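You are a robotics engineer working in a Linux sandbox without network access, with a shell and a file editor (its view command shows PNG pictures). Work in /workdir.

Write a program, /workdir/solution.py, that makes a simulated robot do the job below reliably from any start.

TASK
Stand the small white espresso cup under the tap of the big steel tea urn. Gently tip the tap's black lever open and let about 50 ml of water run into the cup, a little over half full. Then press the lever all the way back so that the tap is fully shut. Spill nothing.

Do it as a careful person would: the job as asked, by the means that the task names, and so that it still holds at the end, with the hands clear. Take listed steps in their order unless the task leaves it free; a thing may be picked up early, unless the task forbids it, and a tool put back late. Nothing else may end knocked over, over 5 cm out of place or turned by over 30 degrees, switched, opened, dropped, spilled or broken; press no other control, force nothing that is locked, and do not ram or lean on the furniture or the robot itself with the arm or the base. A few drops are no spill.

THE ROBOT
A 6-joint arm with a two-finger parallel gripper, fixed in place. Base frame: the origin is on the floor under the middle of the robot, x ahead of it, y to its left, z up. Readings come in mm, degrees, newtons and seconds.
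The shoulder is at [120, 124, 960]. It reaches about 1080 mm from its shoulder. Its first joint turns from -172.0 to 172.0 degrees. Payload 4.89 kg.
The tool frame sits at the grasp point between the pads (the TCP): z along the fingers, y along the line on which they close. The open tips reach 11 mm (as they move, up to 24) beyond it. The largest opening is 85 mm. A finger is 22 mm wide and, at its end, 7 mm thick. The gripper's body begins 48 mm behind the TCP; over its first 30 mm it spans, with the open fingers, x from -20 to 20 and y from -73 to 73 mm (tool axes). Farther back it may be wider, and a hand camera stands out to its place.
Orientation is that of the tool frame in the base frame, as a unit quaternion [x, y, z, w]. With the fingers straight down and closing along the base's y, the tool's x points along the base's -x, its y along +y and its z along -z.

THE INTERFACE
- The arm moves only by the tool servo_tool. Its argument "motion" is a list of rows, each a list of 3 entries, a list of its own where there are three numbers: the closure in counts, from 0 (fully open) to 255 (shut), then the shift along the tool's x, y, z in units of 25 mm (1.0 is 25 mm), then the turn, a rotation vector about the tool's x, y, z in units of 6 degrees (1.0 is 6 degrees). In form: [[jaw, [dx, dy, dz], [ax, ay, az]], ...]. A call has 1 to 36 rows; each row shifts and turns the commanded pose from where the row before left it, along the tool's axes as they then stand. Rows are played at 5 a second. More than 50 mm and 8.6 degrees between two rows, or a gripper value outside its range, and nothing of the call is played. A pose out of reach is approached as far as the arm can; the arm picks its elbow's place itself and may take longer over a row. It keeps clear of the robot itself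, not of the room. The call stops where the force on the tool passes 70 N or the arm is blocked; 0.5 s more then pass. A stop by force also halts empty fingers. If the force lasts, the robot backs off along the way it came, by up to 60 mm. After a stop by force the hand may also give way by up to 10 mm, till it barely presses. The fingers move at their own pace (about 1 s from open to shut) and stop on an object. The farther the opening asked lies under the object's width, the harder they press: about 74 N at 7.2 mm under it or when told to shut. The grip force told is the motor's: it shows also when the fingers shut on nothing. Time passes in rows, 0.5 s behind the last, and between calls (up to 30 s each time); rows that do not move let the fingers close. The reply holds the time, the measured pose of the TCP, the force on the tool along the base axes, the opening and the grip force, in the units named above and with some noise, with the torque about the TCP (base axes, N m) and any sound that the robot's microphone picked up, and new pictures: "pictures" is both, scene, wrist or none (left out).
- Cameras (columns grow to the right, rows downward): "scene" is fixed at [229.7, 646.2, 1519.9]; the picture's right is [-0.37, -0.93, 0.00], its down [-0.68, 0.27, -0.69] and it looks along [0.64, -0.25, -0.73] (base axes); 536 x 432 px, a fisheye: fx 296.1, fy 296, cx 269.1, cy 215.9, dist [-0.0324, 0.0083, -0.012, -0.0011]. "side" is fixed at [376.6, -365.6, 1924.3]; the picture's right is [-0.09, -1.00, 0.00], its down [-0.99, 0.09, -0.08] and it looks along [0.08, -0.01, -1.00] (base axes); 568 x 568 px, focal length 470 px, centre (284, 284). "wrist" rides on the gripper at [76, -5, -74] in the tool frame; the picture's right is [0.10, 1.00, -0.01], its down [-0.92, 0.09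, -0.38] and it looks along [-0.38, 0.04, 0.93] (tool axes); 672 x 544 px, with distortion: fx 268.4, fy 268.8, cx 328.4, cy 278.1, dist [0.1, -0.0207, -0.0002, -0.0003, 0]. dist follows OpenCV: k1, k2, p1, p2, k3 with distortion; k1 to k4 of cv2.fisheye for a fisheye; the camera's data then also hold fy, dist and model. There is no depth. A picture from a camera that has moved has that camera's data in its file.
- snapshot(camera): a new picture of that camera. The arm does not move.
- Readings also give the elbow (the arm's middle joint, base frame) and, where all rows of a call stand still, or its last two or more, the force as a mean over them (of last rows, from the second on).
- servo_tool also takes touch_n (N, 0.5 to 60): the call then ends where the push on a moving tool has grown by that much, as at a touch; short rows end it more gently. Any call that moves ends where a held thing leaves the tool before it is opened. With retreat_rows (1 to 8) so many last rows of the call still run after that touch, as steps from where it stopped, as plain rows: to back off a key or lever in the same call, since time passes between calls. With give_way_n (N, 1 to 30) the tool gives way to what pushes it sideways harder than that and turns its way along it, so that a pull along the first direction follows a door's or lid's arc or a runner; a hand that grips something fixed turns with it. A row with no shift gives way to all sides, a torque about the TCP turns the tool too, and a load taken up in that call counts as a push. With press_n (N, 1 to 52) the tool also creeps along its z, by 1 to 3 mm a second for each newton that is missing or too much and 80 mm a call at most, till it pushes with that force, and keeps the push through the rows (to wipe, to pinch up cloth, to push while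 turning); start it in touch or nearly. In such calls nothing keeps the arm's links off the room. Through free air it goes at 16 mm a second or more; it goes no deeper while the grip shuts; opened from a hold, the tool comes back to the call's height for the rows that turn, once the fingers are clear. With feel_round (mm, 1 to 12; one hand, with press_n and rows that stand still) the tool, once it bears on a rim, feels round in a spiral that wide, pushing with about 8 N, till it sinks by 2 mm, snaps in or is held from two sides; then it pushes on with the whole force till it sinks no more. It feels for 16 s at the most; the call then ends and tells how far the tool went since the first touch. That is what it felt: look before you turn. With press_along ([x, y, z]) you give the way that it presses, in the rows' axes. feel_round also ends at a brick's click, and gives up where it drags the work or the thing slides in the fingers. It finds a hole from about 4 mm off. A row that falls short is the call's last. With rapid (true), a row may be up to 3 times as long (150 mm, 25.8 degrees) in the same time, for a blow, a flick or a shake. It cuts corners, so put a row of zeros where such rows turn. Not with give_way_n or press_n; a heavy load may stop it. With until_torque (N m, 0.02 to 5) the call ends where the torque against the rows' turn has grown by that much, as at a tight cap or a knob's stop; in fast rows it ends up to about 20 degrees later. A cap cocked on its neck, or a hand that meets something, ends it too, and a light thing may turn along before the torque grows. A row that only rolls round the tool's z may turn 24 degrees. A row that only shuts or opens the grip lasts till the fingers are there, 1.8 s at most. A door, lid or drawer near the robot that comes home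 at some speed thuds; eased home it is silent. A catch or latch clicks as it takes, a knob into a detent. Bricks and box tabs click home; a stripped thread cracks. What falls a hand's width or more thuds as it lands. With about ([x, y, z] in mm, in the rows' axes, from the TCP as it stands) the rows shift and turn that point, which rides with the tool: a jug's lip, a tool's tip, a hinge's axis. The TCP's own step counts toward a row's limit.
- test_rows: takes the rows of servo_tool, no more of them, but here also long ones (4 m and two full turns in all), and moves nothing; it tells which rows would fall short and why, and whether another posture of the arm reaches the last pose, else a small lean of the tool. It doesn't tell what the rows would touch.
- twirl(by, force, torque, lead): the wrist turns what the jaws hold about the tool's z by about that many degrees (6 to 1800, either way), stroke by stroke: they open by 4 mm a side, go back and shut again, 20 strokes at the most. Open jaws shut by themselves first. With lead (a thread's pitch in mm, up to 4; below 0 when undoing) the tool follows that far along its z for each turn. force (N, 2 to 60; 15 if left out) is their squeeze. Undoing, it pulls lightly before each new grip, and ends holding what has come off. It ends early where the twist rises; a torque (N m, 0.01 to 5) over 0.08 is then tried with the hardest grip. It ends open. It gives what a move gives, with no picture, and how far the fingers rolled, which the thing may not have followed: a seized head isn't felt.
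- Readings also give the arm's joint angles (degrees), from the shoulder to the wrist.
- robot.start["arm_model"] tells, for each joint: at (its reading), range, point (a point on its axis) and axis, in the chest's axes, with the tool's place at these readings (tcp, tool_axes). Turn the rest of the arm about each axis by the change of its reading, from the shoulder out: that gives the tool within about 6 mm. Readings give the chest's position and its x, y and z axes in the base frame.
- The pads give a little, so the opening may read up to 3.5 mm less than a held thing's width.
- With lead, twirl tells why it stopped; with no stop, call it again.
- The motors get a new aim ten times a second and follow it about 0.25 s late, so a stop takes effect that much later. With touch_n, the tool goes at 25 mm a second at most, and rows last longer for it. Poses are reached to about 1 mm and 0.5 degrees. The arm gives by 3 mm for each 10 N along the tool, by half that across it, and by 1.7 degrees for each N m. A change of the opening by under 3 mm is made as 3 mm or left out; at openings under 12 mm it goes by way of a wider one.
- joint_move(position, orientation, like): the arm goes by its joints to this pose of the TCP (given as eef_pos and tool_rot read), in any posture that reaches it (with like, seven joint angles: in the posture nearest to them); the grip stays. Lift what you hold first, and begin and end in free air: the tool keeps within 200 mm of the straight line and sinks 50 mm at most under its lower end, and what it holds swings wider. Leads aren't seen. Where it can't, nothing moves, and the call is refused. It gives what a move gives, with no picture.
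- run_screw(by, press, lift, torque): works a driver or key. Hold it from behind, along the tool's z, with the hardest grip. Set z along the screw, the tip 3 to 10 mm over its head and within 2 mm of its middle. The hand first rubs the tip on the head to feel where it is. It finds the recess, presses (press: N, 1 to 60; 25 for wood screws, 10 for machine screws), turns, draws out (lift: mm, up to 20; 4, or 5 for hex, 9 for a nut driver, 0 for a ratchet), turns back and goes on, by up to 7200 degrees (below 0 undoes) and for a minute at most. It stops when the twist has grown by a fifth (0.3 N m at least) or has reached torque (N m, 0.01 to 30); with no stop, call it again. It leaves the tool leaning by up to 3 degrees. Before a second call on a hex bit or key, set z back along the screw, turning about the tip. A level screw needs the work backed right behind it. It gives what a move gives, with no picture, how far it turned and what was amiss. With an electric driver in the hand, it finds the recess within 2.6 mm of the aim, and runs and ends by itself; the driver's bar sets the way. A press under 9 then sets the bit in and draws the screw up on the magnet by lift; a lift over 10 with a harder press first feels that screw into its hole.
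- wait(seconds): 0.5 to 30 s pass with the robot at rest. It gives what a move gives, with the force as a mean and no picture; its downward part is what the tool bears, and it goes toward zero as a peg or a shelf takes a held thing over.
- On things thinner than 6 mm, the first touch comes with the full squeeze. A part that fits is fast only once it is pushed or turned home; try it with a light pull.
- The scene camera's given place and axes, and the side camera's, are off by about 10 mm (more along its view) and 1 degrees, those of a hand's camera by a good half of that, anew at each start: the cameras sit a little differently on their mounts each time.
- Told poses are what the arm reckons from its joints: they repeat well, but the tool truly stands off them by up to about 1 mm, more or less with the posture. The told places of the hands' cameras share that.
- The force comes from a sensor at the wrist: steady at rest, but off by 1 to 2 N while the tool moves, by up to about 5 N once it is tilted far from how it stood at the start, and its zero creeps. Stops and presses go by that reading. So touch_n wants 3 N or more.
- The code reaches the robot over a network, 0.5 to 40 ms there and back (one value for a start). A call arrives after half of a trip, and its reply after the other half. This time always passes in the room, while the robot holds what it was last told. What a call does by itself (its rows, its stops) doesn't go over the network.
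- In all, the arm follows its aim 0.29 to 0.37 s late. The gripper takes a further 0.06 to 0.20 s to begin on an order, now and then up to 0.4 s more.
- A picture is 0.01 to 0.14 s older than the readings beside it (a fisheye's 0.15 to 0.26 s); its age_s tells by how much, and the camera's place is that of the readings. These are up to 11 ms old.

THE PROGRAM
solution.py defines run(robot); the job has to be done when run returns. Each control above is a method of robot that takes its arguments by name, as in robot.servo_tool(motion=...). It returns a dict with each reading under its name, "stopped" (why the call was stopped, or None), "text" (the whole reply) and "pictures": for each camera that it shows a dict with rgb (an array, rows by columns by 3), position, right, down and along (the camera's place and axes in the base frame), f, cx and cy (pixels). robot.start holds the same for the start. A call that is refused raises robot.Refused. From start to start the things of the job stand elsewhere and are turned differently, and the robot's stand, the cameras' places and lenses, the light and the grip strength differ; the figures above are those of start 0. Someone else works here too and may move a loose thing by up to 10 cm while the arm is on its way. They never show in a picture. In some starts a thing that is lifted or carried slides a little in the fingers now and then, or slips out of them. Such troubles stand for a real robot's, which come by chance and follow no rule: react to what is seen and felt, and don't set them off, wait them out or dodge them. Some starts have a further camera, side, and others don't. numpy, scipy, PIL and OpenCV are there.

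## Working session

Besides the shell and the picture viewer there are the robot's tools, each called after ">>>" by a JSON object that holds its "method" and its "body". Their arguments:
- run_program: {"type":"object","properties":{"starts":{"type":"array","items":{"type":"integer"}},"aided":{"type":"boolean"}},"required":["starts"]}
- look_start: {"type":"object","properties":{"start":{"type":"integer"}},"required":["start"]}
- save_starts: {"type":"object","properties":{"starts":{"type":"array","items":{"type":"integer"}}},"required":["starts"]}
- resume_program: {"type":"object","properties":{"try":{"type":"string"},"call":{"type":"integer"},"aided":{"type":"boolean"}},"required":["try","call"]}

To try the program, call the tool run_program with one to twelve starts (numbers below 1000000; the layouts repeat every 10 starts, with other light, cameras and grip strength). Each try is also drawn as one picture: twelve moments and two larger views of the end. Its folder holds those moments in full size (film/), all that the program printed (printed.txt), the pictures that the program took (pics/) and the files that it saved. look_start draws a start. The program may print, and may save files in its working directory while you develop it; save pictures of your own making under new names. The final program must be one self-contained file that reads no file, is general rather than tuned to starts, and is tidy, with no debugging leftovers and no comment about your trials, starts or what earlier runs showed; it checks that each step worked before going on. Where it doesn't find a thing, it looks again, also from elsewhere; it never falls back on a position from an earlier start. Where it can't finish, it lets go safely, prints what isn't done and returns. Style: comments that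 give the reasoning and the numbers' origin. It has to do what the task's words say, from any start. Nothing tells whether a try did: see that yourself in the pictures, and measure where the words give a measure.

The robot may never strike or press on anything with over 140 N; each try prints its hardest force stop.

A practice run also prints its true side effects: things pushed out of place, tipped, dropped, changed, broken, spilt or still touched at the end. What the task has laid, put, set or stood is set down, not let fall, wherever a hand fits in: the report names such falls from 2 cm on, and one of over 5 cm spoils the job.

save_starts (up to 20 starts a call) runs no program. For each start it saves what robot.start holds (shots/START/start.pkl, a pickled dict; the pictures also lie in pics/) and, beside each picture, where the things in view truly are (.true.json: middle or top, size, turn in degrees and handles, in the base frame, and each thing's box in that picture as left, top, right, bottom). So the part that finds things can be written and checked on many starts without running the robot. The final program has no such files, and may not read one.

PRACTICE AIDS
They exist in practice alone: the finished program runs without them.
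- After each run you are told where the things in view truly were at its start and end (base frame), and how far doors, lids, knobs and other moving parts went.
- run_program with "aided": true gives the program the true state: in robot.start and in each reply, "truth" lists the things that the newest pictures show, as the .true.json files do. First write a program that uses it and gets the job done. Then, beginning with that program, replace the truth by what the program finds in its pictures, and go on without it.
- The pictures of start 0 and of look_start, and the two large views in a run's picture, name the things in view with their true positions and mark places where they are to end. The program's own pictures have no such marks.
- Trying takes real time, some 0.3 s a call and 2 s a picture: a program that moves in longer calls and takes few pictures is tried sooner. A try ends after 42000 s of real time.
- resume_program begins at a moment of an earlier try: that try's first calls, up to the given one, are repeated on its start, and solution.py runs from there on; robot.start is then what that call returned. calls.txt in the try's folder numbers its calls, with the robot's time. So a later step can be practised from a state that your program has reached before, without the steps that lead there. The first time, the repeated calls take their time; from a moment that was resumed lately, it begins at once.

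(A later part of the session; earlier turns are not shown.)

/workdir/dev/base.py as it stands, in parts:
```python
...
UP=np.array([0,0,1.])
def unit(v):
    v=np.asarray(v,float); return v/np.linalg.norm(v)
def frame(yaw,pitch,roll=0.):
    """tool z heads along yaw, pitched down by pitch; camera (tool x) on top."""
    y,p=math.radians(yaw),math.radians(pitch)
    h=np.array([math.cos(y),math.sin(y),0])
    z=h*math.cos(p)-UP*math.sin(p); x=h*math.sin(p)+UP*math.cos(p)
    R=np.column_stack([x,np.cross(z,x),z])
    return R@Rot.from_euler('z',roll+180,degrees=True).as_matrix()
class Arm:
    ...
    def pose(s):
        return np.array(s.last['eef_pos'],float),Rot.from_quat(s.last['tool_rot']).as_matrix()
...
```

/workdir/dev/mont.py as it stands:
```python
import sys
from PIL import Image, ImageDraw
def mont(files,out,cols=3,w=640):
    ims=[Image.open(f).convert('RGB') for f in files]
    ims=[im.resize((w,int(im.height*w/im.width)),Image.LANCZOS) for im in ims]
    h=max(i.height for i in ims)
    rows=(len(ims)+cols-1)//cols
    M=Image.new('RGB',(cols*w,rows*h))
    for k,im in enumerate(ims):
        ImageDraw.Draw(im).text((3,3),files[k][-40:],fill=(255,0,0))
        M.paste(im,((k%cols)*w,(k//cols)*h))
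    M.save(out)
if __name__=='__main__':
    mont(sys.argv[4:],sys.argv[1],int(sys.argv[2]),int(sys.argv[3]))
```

```bash
cd /workdir; sed -e "s/\[{'name': 'espresso.*'now'/now/; s/\['chest axes[^']*'//" runs/006_start10/printed.txt; cat > dev/logm.py <<'E'
import pickle,sys,cv2,numpy as np
L=pickle.load(open(sys.argv[1],'rb')); x0,y0,x1,y1,s,cols=map(int,sys.argv[2:8])
ims=[]
for k,(tag,r) in enumerate(L):
    im=r['pictures']['wrist']['rgb'][y0:y1,x0:x1][::-1,::-1,::-1]
    im=cv2.resize(im,None,fx=s,fy=s,interpolation=cv2.INTER_CUBIC)
    cv2.putText(im,f"{k} {tag} {r.get('t','')}",(3,15),0,0.5,(0,0,255)); ims.append(im)
while len(ims)%cols: ims.append(ims[0]*0)
cv2.imwrite('dev/m.png',np.vstack([np.hstack(ims[i:i+cols]) for i in range(0,len(ims),cols)]))
E
python3 dev/logm.py runs/006_start10/log.pkl 280 100 380 230 3 7
```

```text
turn 2 35.8 [488.6, -657.3, 1078.6] [-4.5, -0.8, 0.1] [0.07, -0.14, -0.1] now: 2.1}] ]
turn 2 36.6 [488.2, -655.5, 1078.2] [-4.1, -1.7, 0.3] [0.08, 0.22, -0.25] now: 4.1}] ]
turn 2 37.4 [488.0, -653.7, 1078.0] [-4.6, -1.3, 0.5] [0.35, 0.09, -0.05] now: 6.1}] ]
turn 2 38.2 [487.6, -652.4, 1077.7] [-4.6, -1.4, 0.0] [0.16, -0.21, 0.13] now: 7.7}] ]
turn 2 39.0 [487.0, -650.6, 1077.1] [-4.0, -2.6, 0.3] [-0.04, 0.04, 0.22] now: 9.8}] ]
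turn 2 39.8 [486.9, -648.7, 1076.4] [-4.2, -1.2, 2.0] [0.13, 0.2, -0.38] now: 12.0}] ]
turn 2 40.7 [486.4, -647.1, 1075.9] [-3.3, -2.3, 1.9] [0.11, 0.42, -0.21] now: 13.9}] ]
turn 2 41.5 [486.3, -645.4, 1075.0] [-5.1, -1.4, 0.4] [0.1, -0.01, 0.05] now: 15.8}] ]
turn 2 42.3 [485.9, -643.7, 1074.3] [-5.3, -3.4, 1.1] [0.17, 0.07, 0.04] now: 18.1}] ]
43.5 ]
now: 18.2}]
44.7 ]
now: 18.2}]
45.9 ]
now: 18.2}]
47.1 ]
now: 18.2}]
48.4 ]
now: 18.2}]
49.6 ]
now: 18.3}]
turn -16 50.8 [489.4, -656.9, 1078.8] [-2.4, -1.1, 1.5] [0.0, -0.03, -0.14] now: 2.3}] ]
turn -2 51.6 [489.7, -658.4, 1079.0] [-2.1, -0.1, 0.7] [0.13, -0.11, -0.05] now: 0.6}] ]
turn -1 52.4 [489.7, -659.0, 1079.1] [-1.5, 2.0, -0.3] [-0.35, 0.02, -0.03] now: -0.0}] ]
turn -1 53.2 [489.8, -659.4, 1079.2] [-2.6, 3.8, 1.0] [0.24, 0.18, -0.04] now: 0.0}] ]
```

View /workdir/dev/m.png

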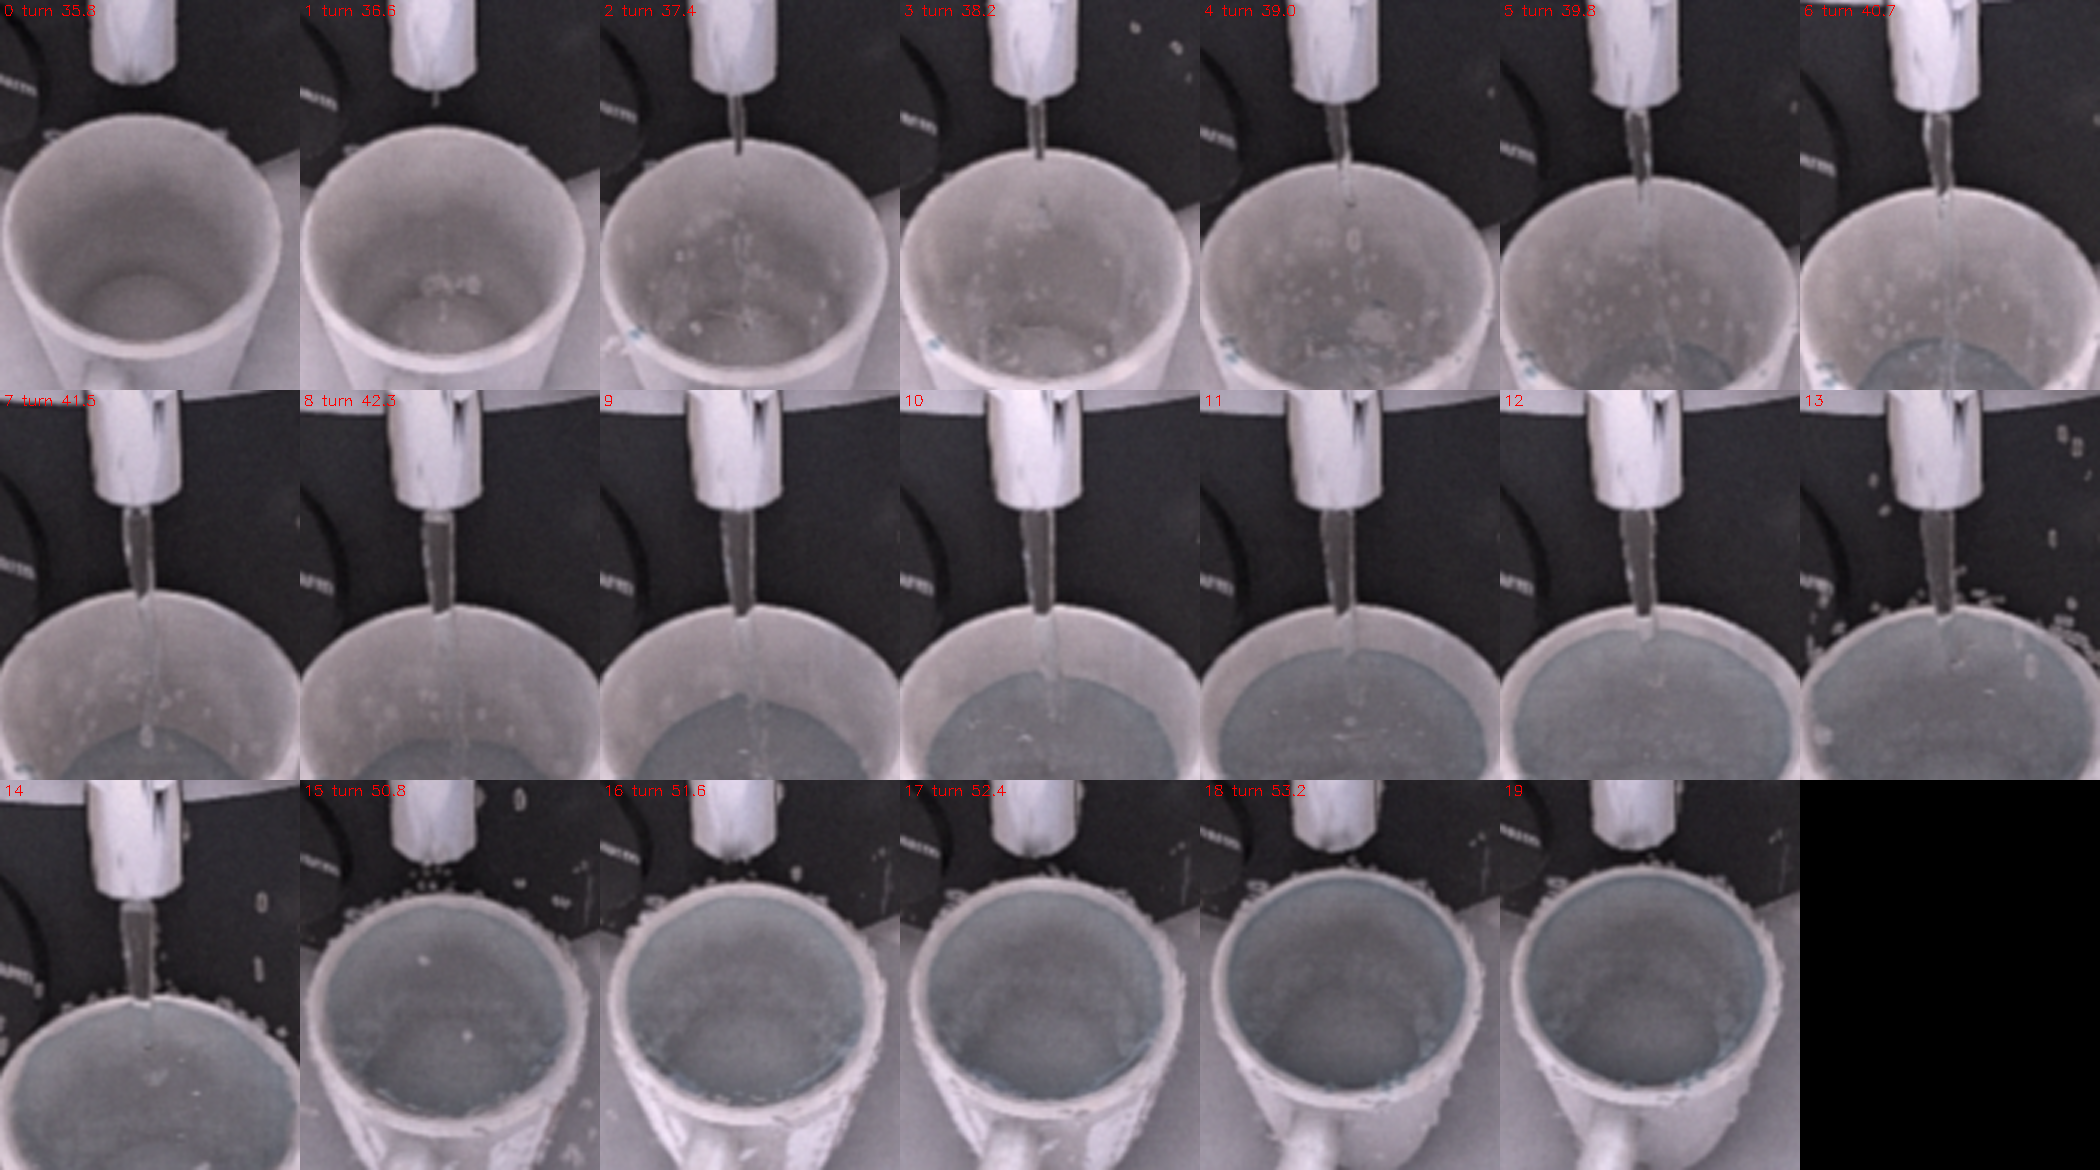

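```bash
cd /workdir; cat > dev/e4.py <<'E'
def run(robot):
    a=Arm(robot); T={}
    def look(tag):
        a.last=robot.servo_tool(motion=[[0,[0,0,0],[0,0,0]]],pictures='wrist')
        a.log.append((tag,a.last))
        for t in a.last['truth']:
            if t['name']=='espresso cup' and t['name'] in T and T[t['name']]['centre']!=t['centre']: print('CUP MOVED',tag,t['centre'],a.last['eef_pos'],a.last['t'])
            T[t['name']]=t
    def go(p,R):
        rows=a.rows([(p,R)],45,8)
        while rows:
            a.last=robot.servo_tool(motion=rows[:36]); rows=rows[36:]
            if a.last['stopped']: print('STOP',a.last['stopped']); break
        if np.linalg.norm(a.pose()[0]-p)>3: print('short',p,a.last['text'].split('\n')[-1])
    def H(d): return np.array([math.cos(math.radians(d)),math.sin(math.radians(d)),0])
    p,R=a.pose(); b0=math.degrees(math.atan2(p[1],p[0]-60))
    B=list(range(-90,91,30))
    if b0>-30: B=B[::-1]
    for b in np.linspace(b0,B[0],4)[:-1]: go(np.array([60,0,1330])+450*H(b),frame(b,70))
    for b in B:
        go(np.array([60,0,1330])+450*H(b),frame(b,70)); look('survey')
    cup=T['espresso cup']; b1=math.degrees(math.atan2(cup['centre'][1],cup['centre'][0]-60))
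    for b in np.linspace(B[-1],b1,5)[1:]: go(np.array([60,0,1330])+450*H(b),frame(b,70))
    if 'tea urn tap lever' not in T: print('no lever',list(T)); pickle.dump(a.log,open('log.pkl','wb')); return
    L=T['tea urn tap lever']; piv=np.array(L['pivot']); n=np.cross(unit(L['axis']),UP); yaw=math.degrees(math.atan2(-n[1],-n[0]))
    def camat(c,h,pi,tag):
        R=frame(h,pi); go(c-R@a.cp,R); look(tag)
    u=piv-155*n; bu=math.degrees(math.atan2(u[1],u[0]-60))
    for d in (-20,20): camat(u-470*H(bu+d)+190*UP,bu+d,65,'urn')
    for d,r,h,pi in ((35,200,110,60),(0,190,75,40),(-35,200,110,60)): camat(piv-r*H(yaw+d)+h*UP,yaw+d*0.7,pi,'tap')
    cup=T['espresso cup']; c=np.array(cup['centre'])-19*H(cup['yaw']); c[2]=cup['foot_top_z'][1]
    bc=math.degrees(math.atan2(c[1],c[0]-60))
    for d,r,h,pi in ((-50,140,190,72),(50,140,190,72),(0,70,215,85)): camat(c-r*H(bc+d)+h*UP,bc+d*0.6,pi,'cup')
    pickle.dump(a.log,open('log.pkl','wb'))
E
cat dev/base.py dev/e4.py > solution.py
```

```text
(no output)
```

>>> {"method": "run_program", "body": {"starts": [0,1,2,3,4,5,6,7,8,9,11,17], "aided": true}}

```text
start 0: the program ran to its end; ended at 47 s after 37 calls; force stops 0; side effects: none; picture: runs/007_start0/film.png
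truly, at the start (base frame, mm): espresso cup middle [547.0, -543.0, 910.0], turned 75.0 degrees
truly, at the end (base frame, mm): espresso cup middle [547.0, -543.0, 910.0], turned 75.0 degrees; tea urn tap lever middle [490.0, -666.0, 1053.0], turned to 0.0 degrees (shut 0.0, open 60.0); tea urn heat dial middle [557.0, -699.0, 933.0], turned to 180.0 degrees (shut 180.0, open 0.0); tea urn middle [517.0, -791.0, 1075.0], turned -168.0 degrees; urn lid middle [522.0, -816.0, 1282.0], turned -168.0 degrees; teapot lid middle [249.0, -589.0, 1010.0], turned -154.0 degrees; teapot middle [252.0, -587.0, 941.0], turned -154.0 degrees; saucer middle [798.0, -828.0, 947.0], turned 27.0 degrees; saucer middle [798.0, -828.0, 936.0], turned 27.0 degrees; saucer middle [798.0, -828.0, 925.0], turned 27.0 degrees; saucer middle [798.0, -828.0, 915.0], turned 27.0 degrees; saucer middle [798.0, -828.0, 904.0], turned 27.0 degrees; saucer middle [798.0, -828.0, 893.0], turned 27.0 degrees
truly, parts that move: tea urn tap lever turns from 0 (shut) to 60 (open) degrees: 0 at the start, 0 to 0 on the way, 0 at the end; tea urn heat dial turns from 180 (shut) to 0 (open) degrees: 180 at the start, 180 to 180 on the way, 180 at the end; tea top drawer slides from 0 (shut) to 392 (open) mm: 0 at the start, 0 to 0 on the way, 0 at the end
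short [  60.  450. 1330.] chest axes: [[1.0, 0.0, 0.0], [0.0, 1.0, 0.0], [0.0, 0.0, 1.0]]
short [  60. -450. 1330.] chest axes: [[1.0, 0.0, 0.0], [0.0, 1.0, 0.0], [0.0, 0.0, 1.0]]
short [ 141.7896581 -442.5047478 1330.       ] chest axes: [[1.0, 0.0, 0.0], [0.0, 1.0, 0.0], [0.0, 0.0, 1.0]]

start 1: the program ran to its end; ended at 19 s after 21 calls; force stops 0; side effects: none; picture: runs/007_start1/film.png
truly, at the start (base frame, mm): espresso cup middle [403.0, -411.0, 933.0], turned -138.0 degrees; teapot lid middle [141.0, -644.0, 1036.0], turned 160.0 degrees; teapot middle [144.0, -645.0, 965.0], turned 160.0 degrees; tea bag middle [-97.0, -621.0, 913.0]; tea bag middle [-188.0, -611.0, 913.0]; tea bag middle [-106.0, -702.0, 913.0]; tea box middle [-151.0, -696.0, 925.0], turned 174.0 degrees; tea bag middle [-197.0, -691.0, 913.0]; teapot lid middle [156.0, -842.0, 1036.0], turned -122.0 degrees
truly, at the end (base frame, mm): espresso cup middle [403.0, -411.0, 933.0], turned -138.0 degrees; teapot lid middle [141.0, -644.0, 1036.0], turned 160.0 degrees; teapot middle [144.0, -645.0, 965.0], turned 160.0 degrees; tea bag middle [-97.0, -621.0, 913.0]; tea bag middle [-188.0, -611.0, 913.0]; tea bag middle [-106.0, -702.0, 913.0]; tea box middle [-151.0, -696.0, 925.0], turned 174.0 degrees; tea bag middle [-197.0, -691.0, 913.0]; teapot lid middle [156.0, -842.0, 1036.0], turned -122.0 degrees
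short [  22.88809612 -448.46706299 1330.        ] chest axes: [[1.0, 0.0, 0.0], [0.0, 1.0, 0.0], [0.0, 0.0, 1.0]]
short [  35.24310407 -449.31847959 1330.        ] chest axes: [[1.0, 0.0, 0.0], [0.0, 1.0, 0.0], [0.0, 0.0, 1.0]]
short [  47.61686262 -449.82958763 1330.        ] chest axes: [[1.0, 0.0, 0.0], [0.0, 1.0, 0.0], [0.0, 0.0, 1.0]]
short [  60. -450. 1330.] chest axes: [[1.0, 0.0, 0.0], [0.0, 1.0, 0.0], [0.0, 0.0, 1.0]]
short [ 285.        -389.7114317 1330.       ] chest axes: [[1.0, 0.0, 0.0], [0.0, 1.0, 0.0], [0.0, 0.0, 1.0]]
short [ 449.7114317 -225.        1330.       ] chest axes: [[1.0, 0.0, 0.0], [0.0, 1.0, 0.0], [0.0, 0.0, 1.0]]
short [ 510.    0. 1330.] chest axes: [[1.0, 0.0, 0.0], [0.0, 1.0, 0.0], [0.0, 0.0, 1.0]]
short [ 449.7114317  225.        1330.       ] chest axes: [[1.0, 0.0, 0.0], [0.0, 1.0, 0.0], [0.0, 0.0, 1.0]]
short [ 285.         389.7114317 1330.       ] chest axes: [[1.0, 0.0, 0.0], [0.0, 1.0, 0.0], [0.0, 0.0, 1.0]]
short [  60.  450. 1330.] chest axes: [[1.0, 0.0, 0.0], [0.0, 1.0, 0.0], [0.0, 0.0, 1.0]]
short [ 318.35593445  368.44566918 1330.        ] chest axes: [[1.0, 0.0, 0.0], [0.0, 1.0, 0.0], [0.0, 0.0, 1.0]]
short [ 483.06722291  153.3431606  1330.        ] chest axes: [[1.0, 0.0, 0.0], [0.0, 1.0, 0.0], [0.0, 0.0, 1.0]]
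short [ 494.43200355 -117.3406762  1330.        ] chest axes: [[1.0, 0.0, 0.0], [0.0, 1.0, 0.0], [0.0, 0.0, 1.0]]
short [ 348.33095603 -345.49277821 1330.        ] chest axes: [[1.0, 0.0, 0.0], [0.0, 1.0, 0.0], [0.0, 0.0, 1.0]]
no lever ['espresso cup', 'teapot lid', 'teapot', 'tea bag', 'tea box']

start 2: the program ran to its end; ended at 29 s after 21 calls; force stops 0; side effects: none; picture: runs/007_start2/film.png
truly, at the start (base frame, mm): espresso cup middle [642.0, -544.0, 901.0], turned -51.0 degrees; teapot lid middle [104.0, -549.0, 1001.0], turned 159.0 degrees; tea urn tap lever middle [473.0, -683.0, 1044.0], turned to 0.0 degrees (shut 0.0, open 60.0); teapot middle [107.0, -550.0, 932.0], turned 159.0 degrees
truly, at the end (base frame, mm): espresso cup middle [642.0, -544.0, 901.0], turned -51.0 degrees
truly, parts that move: tea urn tap lever turns from 0 (shut) to 60 (open) degrees: 0 at the start, 0 to 0 on the way, 0 at the end
short [ 223.36644598 -419.29870537 1330.        ] chest axes: [[1.0, 0.0, 0.0], [0.0, 1.0, 0.0], [0.0, 0.0, 1.0]]
short [ 143.11312346 -442.2580793  1330.        ] chest axes: [[1.0, 0.0, 0.0], [0.0, 1.0, 0.0], [0.0, 0.0, 1.0]]
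short [  60. -450. 1330.] chest axes: [[1.0, 0.0, 0.0], [0.0, 1.0, 0.0], [0.0, 0.0, 1.0]]
short [  60.  450. 1330.] chest axes: [[1.0, 0.0, 0.0], [0.0, 1.0, 0.0], [0.0, 0.0, 1.0]]
no lever ['espresso cup', 'teapot lid']

start 3: the program ran to its end; ended at 18 s after 21 calls; force stops 0; side effects: none; picture: runs/007_start3/film.png
truly, at the start (base frame, mm): espresso cup middle [432.0, -300.0, 945.0], turned 39.0 degrees; teapot lid middle [242.0, -588.0, 1049.0], turned 156.0 degrees; teapot middle [245.0, -590.0, 978.0], turned 156.0 degrees; tea bag middle [10.0, -638.0, 925.0]; tea bag middle [18.0, -720.0, 925.0]; tea bag middle [-82.0, -647.0, 925.0]; tea box middle [-28.0, -724.0, 937.0], turned -174.0 degrees; teapot lid middle [308.0, -825.0, 1049.0], turned -106.0 degrees
truly, at the end (base frame, mm): espresso cup middle [432.0, -300.0, 945.0], turned 39.0 degrees; teapot lid middle [242.0, -588.0, 1049.0], turned 156.0 degrees; teapot middle [245.0, -590.0, 978.0], turned 156.0 degrees; tea bag middle [10.0, -638.0, 925.0]; tea bag middle [18.0, -720.0, 925.0]; tea bag middle [-82.0, -647.0, 925.0]; tea box middle [-28.0, -724.0, 937.0], turned -174.0 degrees
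short [ 135.46625056 -443.62692099 1330.        ] chest axes: [[1.0, 0.0, 0.0], [0.0, 1.0, 0.0], [0.0, 0.0, 1.0]]
short [ 110.44345052 -447.16379359 1330.        ] chest axes: [[1.0, 0.0, 0.0], [0.0, 1.0, 0.0], [0.0, 0.0, 1.0]]
short [  85.26156056 -449.2903889  1330.        ] chest axes: [[1.0, 0.0, 0.0], [0.0, 1.0, 0.0], [0.0, 0.0, 1.0]]
short [  60. -450. 1330.] chest axes: [[1.0, 0.0, 0.0], [0.0, 1.0, 0.0], [0.0, 0.0, 1.0]]
short [ 285.        -389.7114317 1330.       ] chest axes: [[1.0, 0.0, 0.0], [0.0, 1.0, 0.0], [0.0, 0.0, 1.0]]
short [ 449.7114317 -225.        1330.       ] chest axes: [[1.0, 0.0, 0.0], [0.0, 1.0, 0.0], [0.0, 0.0, 1.0]]
short [ 510.    0. 1330.] chest axes: [[1.0, 0.0, 0.0], [0.0, 1.0, 0.0], [0.0, 0.0, 1.0]]
short [ 449.7114317  225.        1330.       ] chest axes: [[1.0, 0.0, 0.0], [0.0, 1.0, 0.0], [0.0, 0.0, 1.0]]
short [ 285.         389.7114317 1330.       ] chest axes: [[1.0, 0.0, 0.0], [0.0, 1.0, 0.0], [0.0, 0.0, 1.0]]
short [  60.  450. 1330.] chest axes: [[1.0, 0.0, 0.0], [0.0, 1.0, 0.0], [0.0, 0.0, 1.0]]
short [ 299.93469845  380.69849025 1330.        ] chest axes: [[1.0, 0.0, 0.0], [0.0, 1.0, 0.0], [0.0, 0.0, 1.0]]
short [ 465.96789982  194.13929102 1330.        ] chest axes: [[1.0, 0.0, 0.0], [0.0, 1.0, 0.0], [0.0, 0.0, 1.0]]
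short [ 506.960264    -52.21611252 1330.        ] chest axes: [[1.0, 0.0, 0.0], [0.0, 1.0, 0.0], [0.0, 0.0, 1.0]]
short [ 410.28586776 -282.48860304 1330.        ] chest axes: [[1.0, 0.0, 0.0], [0.0, 1.0, 0.0], [0.0, 0.0, 1.0]]
no lever ['espresso cup', 'teapot lid', 'teapot', 'tea bag', 'tea box']

start 4: the program ran to its end; ended at 49 s after 37 calls; force stops 0; side effects: none; picture: runs/007_start4/film.png
truly, at the start (base frame, mm): espresso cup middle [803.0, -338.0, 926.0], turned 58.0 degrees; teapot lid middle [183.0, -589.0, 1028.0], turned 165.0 degrees; tea urn tap lever middle [517.0, -632.0, 1072.0], turned to 0.0 degrees (shut 0.0, open 60.0); teapot middle [186.0, -590.0, 958.0], turned 165.0 degrees
truly, at the end (base frame, mm): espresso cup middle [803.0, -338.0, 926.0], turned 58.0 degrees; tea urn heat dial middle [593.0, -643.0, 950.0], turned to 180.0 degrees (shut 180.0, open 0.0); tea urn tap lever middle [517.0, -632.0, 1072.0], turned to 0.0 degrees (shut 0.0, open 60.0); saucer middle [915.0, -718.0, 964.0], turned 41.0 degrees; saucer middle [915.0, -718.0, 953.0], turned 41.0 degrees; saucer middle [915.0, -718.0, 942.0], turned 41.0 degrees; saucer middle [915.0, -718.0, 931.0], turned 41.0 degrees; saucer middle [915.0, -718.0, 920.0], turned 41.0 degrees; saucer middle [915.0, -718.0, 909.0], turned 41.0 degrees
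truly, parts that move: tea urn tap lever turns from 0 (shut) to 60 (open) degrees: 0 at the start, 0 to 0 on the way, 0 at the end; tea urn heat dial turns from 180 (shut) to 0 (open) degrees: 180 at the start, 180 to 180 on the way, 180 at the end; tea top drawer slides from 0 (shut) to 400 (open) mm: 0 at the start, 0 to 0 on the way, 0 at the end
short [ 167.2562792  -437.03099498 1330.        ] chest axes: [[1.0, 0.0, 0.0], [0.0, 1.0, 0.0], [0.0, 0.0, 1.0]]
short [  60. -450. 1330.] chest axes: [[1.0, 0.0, 0.0], [0.0, 1.0, 0.0], [0.0, 0.0, 1.0]]
short [  60.  450. 1330.] chest axes: [[1.0, 0.0, 0.0], [0.0, 1.0, 0.0], [0.0, 0.0, 1.0]]

start 5: the program ran to its end; ended at 19 s after 21 calls; force stops 0; side effects: none; picture: runs/007_start5/film.png
truly, at the start (base frame, mm): espresso cup middle [449.0, -478.0, 946.0], turned -43.0 degrees; teapot lid middle [80.0, -654.0, 1050.0], turned 156.0 degrees; teapot middle [84.0, -656.0, 978.0], turned 156.0 degrees; tea bag middle [-148.0, -694.0, 925.0]; tea bag middle [-241.0, -690.0, 925.0]; tea bag middle [-152.0, -777.0, 925.0]; tea box middle [-198.0, -774.0, 938.0], turned 177.0 degrees; teapot lid middle [86.0, -898.0, 1050.0], turned -88.0 degrees; tea bag middle [-244.0, -772.0, 925.0]; teapot middle [86.0, -895.0, 978.0], turned -88.0 degrees; tea bag middle [-155.0, -859.0, 925.0]
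truly, at the end (base frame, mm): espresso cup middle [449.0, -478.0, 946.0], turned -43.0 degrees; teapot lid middle [80.0, -654.0, 1050.0], turned 156.0 degrees; teapot middle [84.0, -656.0, 978.0], turned 156.0 degrees; tea bag middle [-148.0, -694.0, 925.0]; tea bag middle [-241.0, -690.0, 925.0]; tea bag middle [-152.0, -777.0, 925.0]; tea box middle [-198.0, -774.0, 938.0], turned 177.0 degrees; teapot lid middle [86.0, -898.0, 1050.0], turned -88.0 degrees; tea bag middle [-244.0, -772.0, 925.0]
short [ -20.35896413 -442.76679741 1330.        ] chest axes: [[1.0, 0.0, 0.0], [0.0, 1.0, 0.0], [0.0, 0.0, 1.0]]
short [   6.26697412 -446.78044041 1330.        ] chest axes: [[1.0, 0.0, 0.0], [0.0, 1.0, 0.0], [0.0, 0.0, 1.0]]
short [  33.08530311 -449.19438898 1330.        ] chest axes: [[1.0, 0.0, 0.0], [0.0, 1.0, 0.0], [0.0, 0.0, 1.0]]
short [  60. -450. 1330.] chest axes: [[1.0, 0.0, 0.0], [0.0, 1.0, 0.0], [0.0, 0.0, 1.0]]
short [ 285.        -389.7114317 1330.       ] chest axes: [[1.0, 0.0, 0.0], [0.0, 1.0, 0.0], [0.0, 0.0, 1.0]]
short [ 449.7114317 -225.        1330.       ] chest axes: [[1.0, 0.0, 0.0], [0.0, 1.0, 0.0], [0.0, 0.0, 1.0]]
short [ 510.    0. 1330.] chest axes: [[1.0, 0.0, 0.0], [0.0, 1.0, 0.0], [0.0, 0.0, 1.0]]
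short [ 449.7114317  225.        1330.       ] chest axes: [[1.0, 0.0, 0.0], [0.0, 1.0, 0.0], [0.0, 0.0, 1.0]]
short [ 285.         389.7114317 1330.       ] chest axes: [[1.0, 0.0, 0.0], [0.0, 1.0, 0.0], [0.0, 0.0, 1.0]]
short [  60.  450. 1330.] chest axes: [[1.0, 0.0, 0.0], [0.0, 1.0, 0.0], [0.0, 0.0, 1.0]]
short [ 319.49247589  367.64610015 1330.        ] chest axes: [[1.0, 0.0, 0.0], [0.0, 1.0, 0.0], [0.0, 0.0, 1.0]]
short [ 484.00620791  150.72735536 1330.        ] chest axes: [[1.0, 0.0, 0.0], [0.0, 1.0, 0.0], [0.0, 0.0, 1.0]]
short [ 493.32631868 -121.360214   1330.        ] chest axes: [[1.0, 0.0, 0.0], [0.0, 1.0, 0.0], [0.0, 0.0, 1.0]]
short [ 344.04148611 -349.02784154 1330.        ] chest axes: [[1.0, 0.0, 0.0], [0.0, 1.0, 0.0], [0.0, 0.0, 1.0]]
no lever ['espresso cup', 'teapot lid', 'teapot', 'tea bag', 'tea box']

start 6: the program ran to its end; ended at 51 s after 37 calls; force stops 0; side effects: none; picture: runs/007_start6/film.png
truly, at the start (base frame, mm): espresso cup middle [604.0, 32.0, 919.0], turned 73.0 degrees; teapot lid middle [539.0, -320.0, 1020.0], turned -7.0 degrees; teapot middle [535.0, -320.0, 951.0], turned -7.0 degrees
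truly, at the end (base frame, mm): espresso cup middle [604.0, 32.0, 919.0], turned 73.0 degrees; tea urn tap lever middle [718.0, 64.0, 1064.0], turned to 0.0 degrees (shut 0.0, open 60.0); tea urn heat dial middle [794.0, 68.0, 942.0], turned to 180.0 degrees (shut 180.0, open 0.0); tea urn middle [803.0, -35.0, 1087.0], turned -139.0 degrees; urn lid middle [819.0, -54.0, 1298.0], turned -139.0 degrees; teapot lid middle [539.0, -320.0, 1020.0], turned -7.0 degrees; teapot middle [535.0, -320.0, 951.0], turned -7.0 degrees; saucer middle [933.0, 241.0, 957.0], turned 80.0 degrees; saucer middle [933.0, 241.0, 946.0], turned 80.0 degrees; saucer middle [933.0, 241.0, 935.0], turned 80.0 degrees; saucer middle [933.0, 241.0, 924.0], turned 80.0 degrees; saucer middle [933.0, 241.0, 913.0], turned 80.0 degrees; saucer middle [933.0, 241.0, 902.0], turned 80.0 degrees
truly, parts that move: tea urn tap lever turns from 0 (shut) to 60 (open) degrees: 0 at the start, 0 to 0 on the way, 0 at the end; hot chocolate machine mains switch turns from 0 (shut) to 50 (open) degrees: -0 at the start, -0 to -0 on the way, -0 at the end; half cup button slides from 0 (shut) to 4 (open) mm: -0 at the start, -0 to -0 on the way, -0 at the end; hot chocolate button slides from 0 (shut) to 4 (open) mm: -0 at the start, -0 to -0 on the way, -0 at the end; tea urn heat dial turns from 180 (shut) to 0 (open) degrees: 180 at the start, 180 to 180 on the way, 180 at the end; tea top drawer slides from 0 (shut) to 400 (open) mm: 0 at the start, 0 to 0 on the way, 0 at the end
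short [  60.  450. 1330.] chest axes: [[1.0, 0.0001, 0.0], [-0.0001, 1.0, 0.0], [0.0, 0.0, 1.0]]
short [  60. -450. 1330.] chest axes: [[1.0, 0.0, 0.0], [0.0, 1.0, 0.0], [0.0, 0.0, 1.0]]
short [ 238.29561855 -413.17148063 1330.        ] chest axes: [[1.0, 0.0, 0.0], [0.0, 1.0, 0.0], [0.0, 0.0, 1.0]]

start 7: the program ran to its end; ended at 41 s after 37 calls; force stops 0; side effects: none; picture: runs/007_start7/film.png
truly, at the start (base frame, mm): espresso cup middle [329.0, -484.0, 910.0], turned 69.0 degrees; teapot lid middle [126.0, -545.0, 1009.0], turned -100.0 degrees; teapot middle [126.0, -542.0, 941.0], turned -100.0 degrees; tea urn tap lever middle [472.0, -681.0, 1052.0], turned to 0.0 degrees (shut 0.0, open 60.0)
truly, at the end (base frame, mm): espresso cup middle [329.0, -484.0, 910.0], turned 69.0 degrees; teapot lid middle [126.0, -545.0, 1009.0], turned -100.0 degrees; tea urn tap lever middle [472.0, -681.0, 1052.0], turned to 0.0 degrees (shut 0.0, open 60.0); teapot middle [126.0, -542.0, 941.0], turned -100.0 degrees; tea urn heat dial middle [507.0, -746.0, 933.0], turned to 180.0 degrees (shut 180.0, open 0.0); tea urn middle [420.0, -797.0, 1074.0], turned 156.0 degrees; urn lid middle [410.0, -820.0, 1281.0], turned 156.0 degrees
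truly, parts that move: tea urn tap lever turns from 0 (shut) to 60 (open) degrees: 0 at the start, 0 to 0 on the way, 0 at the end; tea urn heat dial turns from 180 (shut) to 0 (open) degrees: 180 at the start, 180 to 180 on the way, 180 at the end; hot chocolate machine mains switch turns from 0 (shut) to 50 (open) degrees: -0 at the start, -0 to -0 on the way, -0 at the end
short [ 151.87348469 -440.52158042 1330.        ] chest axes: [[1.0, 0.0, 0.0], [0.0, 1.0, 0.0], [0.0, 0.0, 1.0]]
short [ 121.48970133 -445.77911193 1330.        ] chest axes: [[1.0, 0.0, 0.0], [0.0, 1.0, 0.0], [0.0, 0.0, 1.0]]
short [  90.81720001 -448.94353786 1330.        ] chest axes: [[1.0, 0.0, 0.0], [0.0, 1.0, 0.0], [0.0, 0.0, 1.0]]
short [  60. -450. 1330.] chest axes: [[1.0, 0.0, 0.0], [0.0, 1.0, 0.0], [0.0, 0.0, 1.0]]
short [ 285.        -389.7114317 1330.       ] chest axes: [[1.0, 0.0, 0.0], [0.0, 1.0, 0.0], [0.0, 0.0, 1.0]]
short [ 449.7114317 -225.        1330.       ] chest axes: [[1.0, 0.0, 0.0], [0.0, 1.0, 0.0], [0.0, 0.0, 1.0]]
short [ 510.    0. 1330.] chest axes: [[1.0, 0.0, 0.0], [0.0, 1.0, 0.0], [0.0, 0.0, 1.0]]
short [ 449.7114317  225.        1330.       ] chest axes: [[1.0, 0.0, 0.0], [0.0, 1.0, 0.0], [0.0, 0.0, 1.0]]
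short [ 285.         389.7114317 1330.       ] chest axes: [[1.0, 0.0, 0.0], [0.0, 1.0, 0.0], [0.0, 0.0, 1.0]]
short [  60.  450. 1330.] chest axes: [[1.0, 0.0, 0.0], [0.0, 1.0, 0.0], [0.0, 0.0, 1.0]]
short [ 335.39738837  355.88801395 1330.        ] chest axes: [[1.0, 0.0, 0.0], [0.0, 1.0, 0.0], [0.0, 0.0, 1.0]]
short [ 495.60279821  112.91679323 1330.        ] chest axes: [[1.0, 0.0, 0.0], [0.0, 1.0, 0.0], [0.0, 0.0, 1.0]]
short [ 473.60623264 -177.28475491 1330.        ] chest axes: [[1.0, 0.0, 0.0], [0.0, 1.0, 0.0], [0.0, 0.0, 1.0]]
short [ 278.60831598 -393.3324347  1330.        ] chest axes: [[1.0, 0.0, 0.0], [0.0, 1.0, 0.0], [0.0, 0.0, 1.0]]

start 8: the program ran to its end; ended at 28 s after 21 calls; force stops 0; side effects: none; picture: runs/007_start8/film.png
truly, at the start (base frame, mm): espresso cup middle [673.0, -382.0, 911.0], turned 137.0 degrees; teapot lid middle [252.0, -561.0, 1011.0], turned -146.0 degrees
truly, at the end (base frame, mm): espresso cup middle [673.0, -382.0, 911.0], turned 137.0 degrees
short [ 181.30066235 -433.34299269 1330.        ] chest axes: [[1.0, 0.0, 0.0], [0.0, 1.0, 0.0], [0.0, 0.0, 1.0]]
short [  60. -450. 1330.] chest axes: [[1.0, 0.0, 0.0], [0.0, 1.0, 0.0], [0.0, 0.0, 1.0]]
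short [  60.  450. 1330.] chest axes: [[1.0, 0.0, 0.0], [0.0, 1.0, 0.0], [0.0, 0.0, 1.0]]
no lever ['espresso cup', 'teapot lid', 'teapot']

start 9: the program ran to its end; ended at 37 s after 37 calls; force stops 0; side effects: none; picture: runs/007_start9/film.png
truly, at the start (base frame, mm): espresso cup middle [290.0, -399.0, 924.0], turned 28.0 degrees; teapot lid middle [171.0, -556.0, 1025.0], turned -154.0 degrees; teapot middle [174.0, -554.0, 955.0], turned -154.0 degrees; tea bag middle [-109.0, -626.0, 904.0]; tea bag middle [-117.0, -705.0, 904.0]; tea urn tap lever middle [369.0, -714.0, 1069.0], turned to 0.0 degrees (shut 0.0, open 60.0); tea bag middle [-198.0, -616.0, 904.0]; teapot lid middle [123.0, -889.0, 1025.0], turned -179.0 degrees; tea box middle [-162.0, -700.0, 916.0], turned 174.0 degrees
truly, at the end (base frame, mm): espresso cup middle [290.0, -399.0, 924.0], turned 28.0 degrees; teapot lid middle [171.0, -556.0, 1025.0], turned -154.0 degrees; teapot middle [174.0, -554.0, 955.0], turned -154.0 degrees; tea urn tap lever middle [369.0, -714.0, 1069.0], turned to 0.0 degrees (shut 0.0, open 60.0); tea urn heat dial middle [446.0, -716.0, 947.0], turned to 180.0 degrees (shut 180.0, open 0.0)
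truly, parts that move: tea urn tap lever turns from 0 (shut) to 60 (open) degrees: 0 at the start, 0 to 0 on the way, 0 at the end; tea urn heat dial turns from 180 (shut) to 0 (open) degrees: 180 at the start, 180 to 180 on the way, 180 at the end
short [  37.2485036  -449.42448688 1330.        ] chest axes: [[1.0, 0.0, 0.0], [0.0, 1.0, 0.0], [0.0, 0.0, 1.0]]
short [  44.82874184 -449.74418609 1330.        ] chest axes: [[1.0, 0.0, 0.0], [0.0, 1.0, 0.0], [0.0, 0.0, 1.0]]
short [  52.41329263 -449.93604198 1330.        ] chest axes: [[1.0, 0.0, 0.0], [0.0, 1.0, 0.0], [0.0, 0.0, 1.0]]
short [  60. -450. 1330.] chest axes: [[1.0, 0.0, 0.0], [0.0, 1.0, 0.0], [0.0, 0.0, 1.0]]
short [ 285.        -389.7114317 1330.       ] chest axes: [[1.0, 0.0, 0.0], [0.0, 1.0, 0.0], [0.0, 0.0, 1.0]]
short [ 449.7114317 -225.        1330.       ] chest axes: [[1.0, 0.0, 0.0], [0.0, 1.0, 0.0], [0.0, 0.0, 1.0]]
short [ 510.    0. 1330.] chest axes: [[1.0, 0.0, 0.0], [0.0, 1.0, 0.0], [0.0, 0.0, 1.0]]
short [ 449.7114317  225.        1330.       ] chest axes: [[1.0, 0.0, 0.0], [0.0, 1.0, 0.0], [0.0, 0.0, 1.0]]
short [ 285.         389.7114317 1330.       ] chest axes: [[1.0, 0.0, 0.0], [0.0, 1.0, 0.0], [0.0, 0.0, 1.0]]
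short [  60.  450. 1330.] chest axes: [[1.0, 0.0, 0.0], [0.0, 1.0, 0.0], [0.0, 0.0, 1.0]]
short [ 334.00352189  356.96228091 1330.        ] chest axes: [[1.0, 0.0, 0.0], [0.0, 1.0, 0.0], [0.0, 0.0, 1.0]]
short [ 494.70632067  116.32031107 1330.        ] chest axes: [[1.0, 0.0, 0.0], [0.0, 1.0, 0.0], [0.0, 0.0, 1.0]]
short [ 475.65763256 -172.42022066 1330.        ] chest axes: [[1.0, 0.0, 0.0], [0.0, 1.0, 0.0], [0.0, 0.0, 1.0]]
short [ 284.73410864 -389.86482326 1330.        ] chest axes: [[1.0, 0.0, 0.0], [0.0, 1.0, 0.0], [0.0, 0.0, 1.0]]

start 11: the program ran to its end; ended at 49 s after 37 calls; force stops 0; side effects: none; picture: runs/007_start11/film.png
truly, at the start (base frame, mm): espresso cup middle [403.0, -411.0, 933.0], turned -138.0 degrees
truly, at the end (base frame, mm): espresso cup middle [403.0, -411.0, 933.0], turned -138.0 degrees; tea urn tap lever middle [367.0, -728.0, 1081.0], turned to 0.0 degrees (shut 0.0, open 60.0); tea urn heat dial middle [444.0, -716.0, 957.0], turned to 180.0 degrees (shut 180.0, open 0.0); teapot lid middle [141.0, -644.0, 1036.0], turned 160.0 degrees; teapot middle [145.0, -645.0, 965.0], turned 160.0 degrees; tea urn middle [464.0, -819.0, 1104.0], turned -133.0 degrees
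truly, parts that move: tea urn tap lever turns from 0 (shut) to 60 (open) degrees: 0 at the start, 0 to 0 on the way, 0 at the end; tea urn heat dial turns from 180 (shut) to 0 (open) degrees: 180 at the start, 180 to 180 on the way, 180 at the end
short [ 180.88626429 -433.45877671 1330.        ] chest axes: [[1.0, 0.0, 0.0], [0.0, 1.0, 0.0], [0.0, 0.0, 1.0]]
short [  60. -450. 1330.] chest axes: [[1.0, 0.0, 0.0], [0.0, 1.0, 0.0], [0.0, 0.0, 1.0]]
short [  60.  450. 1330.] chest axes: [[1.0, 0.0, -0.0001], [0.0, 1.0, 0.0], [0.0001, 0.0, 1.0]]

start 17: the program ran to its end; ended at 44 s after 37 calls; force stops 0; side effects: none; picture: runs/007_start17/film.png
truly, at the start (base frame, mm): espresso cup middle [329.0, -484.0, 910.0], turned 69.0 degrees; teapot lid middle [126.0, -545.0, 1009.0], turned -100.0 degrees; teapot middle [126.0, -542.0, 941.0], turned -100.0 degrees; tea urn tap lever middle [472.0, -680.0, 1052.0], turned to 0.0 degrees (shut 0.0, open 60.0); urn lid middle [410.0, -820.0, 1281.0], turned 156.0 degrees
truly, at the end (base frame, mm): espresso cup middle [329.0, -484.0, 910.0], turned 69.0 degrees; tea urn tap lever middle [472.0, -680.0, 1052.0], turned to 0.0 degrees (shut 0.0, open 60.0); teapot lid middle [126.0, -545.0, 1009.0], turned -100.0 degrees; teapot middle [126.0, -542.0, 941.0], turned -100.0 degrees; tea urn heat dial middle [507.0, -746.0, 933.0], turned to 180.0 degrees (shut 180.0, open 0.0); tea urn middle [420.0, -797.0, 1074.0], turned 156.0 degrees; urn lid middle [410.0, -820.0, 1281.0], turned 156.0 degrees
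truly, parts that move: tea urn tap lever turns from 0 (shut) to 60 (open) degrees: 0 at the start, 0 to 0 on the way, 0 at the end; tea urn heat dial turns from 180 (shut) to 0 (open) degrees: 180 at the start, 180 to 180 on the way, 180 at the end
short [ 245.61099661 -409.93726098 1330.        ] chest axes: [[1.0, 0.0, 0.0], [0.0, 1.0, 0.0], [0.0, 0.0, 1.0]]
short [ 185.84775637 -432.04437529 1330.        ] chest axes: [[1.0, 0.0, 0.0], [0.0, 1.0, 0.0], [0.0, 0.0, 1.0]]
short [ 123.56111673 -445.48847846 1330.        ] chest axes: [[1.0, 0.0, 0.0], [0.0, 1.0, 0.0], [0.0, 0.0, 1.0]]
short [  60. -450. 1330.] chest axes: [[1.0, 0.0, 0.0], [0.0, 1.0, 0.0], [0.0, 0.0, 1.0]]
short [ 285.        -389.7114317 1330.       ] chest axes: [[1.0, 0.0, 0.0], [0.0, 1.0, 0.0], [0.0, 0.0, 1.0]]
short [ 449.7114317 -225.        1330.       ] chest axes: [[1.0, 0.0, 0.0], [0.0, 1.0, 0.0], [0.0, 0.0, 1.0]]
short [ 510.    0. 1330.] chest axes: [[1.0, 0.0, 0.0], [0.0, 1.0, 0.0], [0.0, 0.0, 1.0]]
short [ 449.7114317  225.        1330.       ] chest axes: [[1.0, 0.0, 0.0], [0.0, 1.0, 0.0], [0.0, 0.0, 1.0]]
short [ 285.         389.7114317 1330.       ] chest axes: [[1.0, 0.0, 0.0], [0.0, 1.0, 0.0], [0.0, 0.0, 1.0]]
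short [  60.  450. 1330.] chest axes: [[1.0, 0.0, 0.0], [0.0, 1.0, 0.0], [0.0, 0.0, 1.0]]
short [ 335.39738837  355.88801395 1330.        ] chest axes: [[1.0, 0.0, 0.0], [0.0, 1.0, 0.0], [0.0, 0.0, 1.0]]
short [ 495.60279821  112.91679323 1330.        ] chest axes: [[1.0, 0.0, 0.0], [0.0, 1.0, 0.0], [0.0, 0.0, 1.0]]
short [ 473.60623264 -177.28475491 1330.        ] chest axes: [[1.0, 0.0, 0.0], [0.0, 1.0, 0.0], [0.0, 0.0, 1.0]]
short [ 278.60831598 -393.3324347  1330.        ] chest axes: [[1.0, 0.0, 0.0], [0.0, 1.0, 0.0], [0.0, 0.0, 1.0]]
```

```bash
cd /workdir; python3 - <<'E'
import pickle
for s in (0,1,7):
    L=pickle.load(open(f'runs/007_start{s}/log.pkl','rb'))
    for tag,r in L[:9]:
        print(s,tag,r['t'],r['eef_pos'],r['joint angles'],r['elbow'],r['text'].split('\n')[13:])
E
python3 dev/mont.py dev/m.png 3 600 runs/007_start{1,2,3,8,11,4}/film/$(ls runs/007_start1/film | head -1) 2>/dev/null; ls runs/007_start1/film
```

```text
0 survey 7.0 [227.0, 401.1, 1330.9] [44.7, -17.6, 0.0, 83.4, 84.5, 82.0, -21.7] [-36.0, -85.1, 1365.0] []
0 survey 8.8 [285.3, 389.7, 1329.8] [38.7, -15.2, 0.0, 81.8, 85.2, 83.1, -20.3] [-31.0, -64.0, 1370.0] []
0 survey 11.5 [448.8, 224.8, 1329.3] [8.4, -15.6, 0.0, 82.3, 85.4, 82.6, -20.3] [-53.9, -10.0, 1369.1] []
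0 survey 14.2 [509.8, -0.3, 1330.2] [-21.3, -15.2, 0.0, 81.8, 85.1, 83.1, -20.1] [-41.3, 46.9, 1370.0] []
0 survey 16.9 [449.3, -225.0, 1329.4] [-51.4, -15.4, 0.0, 82.1, 85.4, 82.9, -20.4] [-5.0, 93.1, 1369.8] []
0 survey 19.6 [284.7, -389.2, 1329.2] [-81.7, -15.4, 0.0, 82.1, 85.1, 82.3, -20.1] [50.9, 113.0, 1369.9] []
0 survey 21.4 [226.3, -404.7, 1329.6] [-89.8, -16.8, 0.0, 82.9, 84.4, 82.7, -20.6] [66.9, 123.1, 1367.0] []
0 urn 27.8 [467.5, -450.0, 1183.3] [-56.7, 3.1, 0.0, 89.9, 116.1, 99.7, 21.9] [78.0, -15.1, 1383.9] []
0 urn 31.3 [243.5, -572.6, 1183.6] [-93.3, 1.6, 0.0, 89.7, 106.9, 70.2, -50.0] [65.9, -11.9, 1385.2] []
1 survey 5.1 [20.9, -473.7, 1215.8] [-111.1, -4.0, 0.0, 83.1, 79.2, 90.0, -111.1] [77.2, 24.8, 1384.0] []
1 survey 6.8 [20.9, -473.7, 1215.8] [-111.1, -4.0, 0.0, 83.1, 79.2, 90.0, -111.1] [77.2, 24.8, 1384.0] []
1 survey 8.6 [20.9, -473.7, 1215.8] [-111.1, -4.0, 0.0, 83.1, 79.2, 90.0, -111.1] [77.2, 24.8, 1384.0] []
1 survey 10.4 [20.9, -473.7, 1215.8] [-111.1, -4.0, 0.0, 83.1, 79.2, 90.0, -111.1] [77.2, 24.8, 1384.0] []
1 survey 12.1 [20.9, -473.7, 1215.8] [-111.1, -4.0, 0.0, 83.1, 79.2, 90.0, -111.1] [77.2, 24.8, 1384.0] []
1 survey 13.9 [20.9, -473.7, 1215.8] [-111.1, -4.0, 0.0, 83.1, 79.2, 90.0, -111.1] [77.2, 24.8, 1384.0] []
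1 survey 15.6 [20.9, -473.7, 1215.8] [-111.1, -4.0, 0.0, 83.1, 79.2, 90.0, -111.1] [77.2, 24.8, 1384.0] []
7 survey 4.1 [153.6, -448.8, 1239.3] [-95.2, -5.6, 0.0, 81.0, 75.5, 90.0, -95.2] [70.9, 39.8, 1383.1] []
7 survey 5.8 [153.6, -448.9, 1239.3] [-95.2, -5.6, 0.0, 81.0, 75.5, 90.0, -95.2] [70.9, 39.8, 1383.1] []
7 survey 7.4 [153.6, -448.8, 1239.3] [-95.2, -5.6, 0.0, 81.0, 75.5, 90.0, -95.2] [70.9, 39.8, 1383.1] []
7 survey 9.1 [153.6, -448.8, 1239.3] [-95.2, -5.6, 0.0, 81.0, 75.5, 90.0, -95.2] [70.9, 39.8, 1383.1] []
7 survey 10.7 [153.6, -448.8, 1239.3] [-95.2, -5.6, 0.0, 81.0, 75.5, 90.0, -95.2] [70.9, 39.8, 1383.1] []
7 survey 12.4 [153.6, -448.8, 1239.3] [-95.2, -5.6, 0.0, 81.0, 75.5, 90.0, -95.2] [70.9, 39.8, 1383.1] []
7 survey 14.0 [153.6, -448.8, 1239.3] [-95.2, -5.6, 0.0, 81.0, 75.5, 90.0, -95.2] [70.9, 39.8, 1383.1] []
7 urn 21.2 [383.0, -457.5, 1185.3] [-64.5, -3.4, 0.0, 96.2, 116.0, 99.5, 20.6] [55.3, 26.0, 1383.9] []
7 urn 24.0 [153.6, -558.6, 1185.0] [-103.3, -3.1, 0.0, 93.9, 105.2, 69.2, -53.4] [71.9, 20.8, 1383.9] []
00_0s.png
01_0s.png
02_5s.png
03_5s.png
04_5s.png
05_10s.png
06_10s.png
07_16s.png
08_16s.png
09_16s.png
10_19s.png
11_19s.png
```

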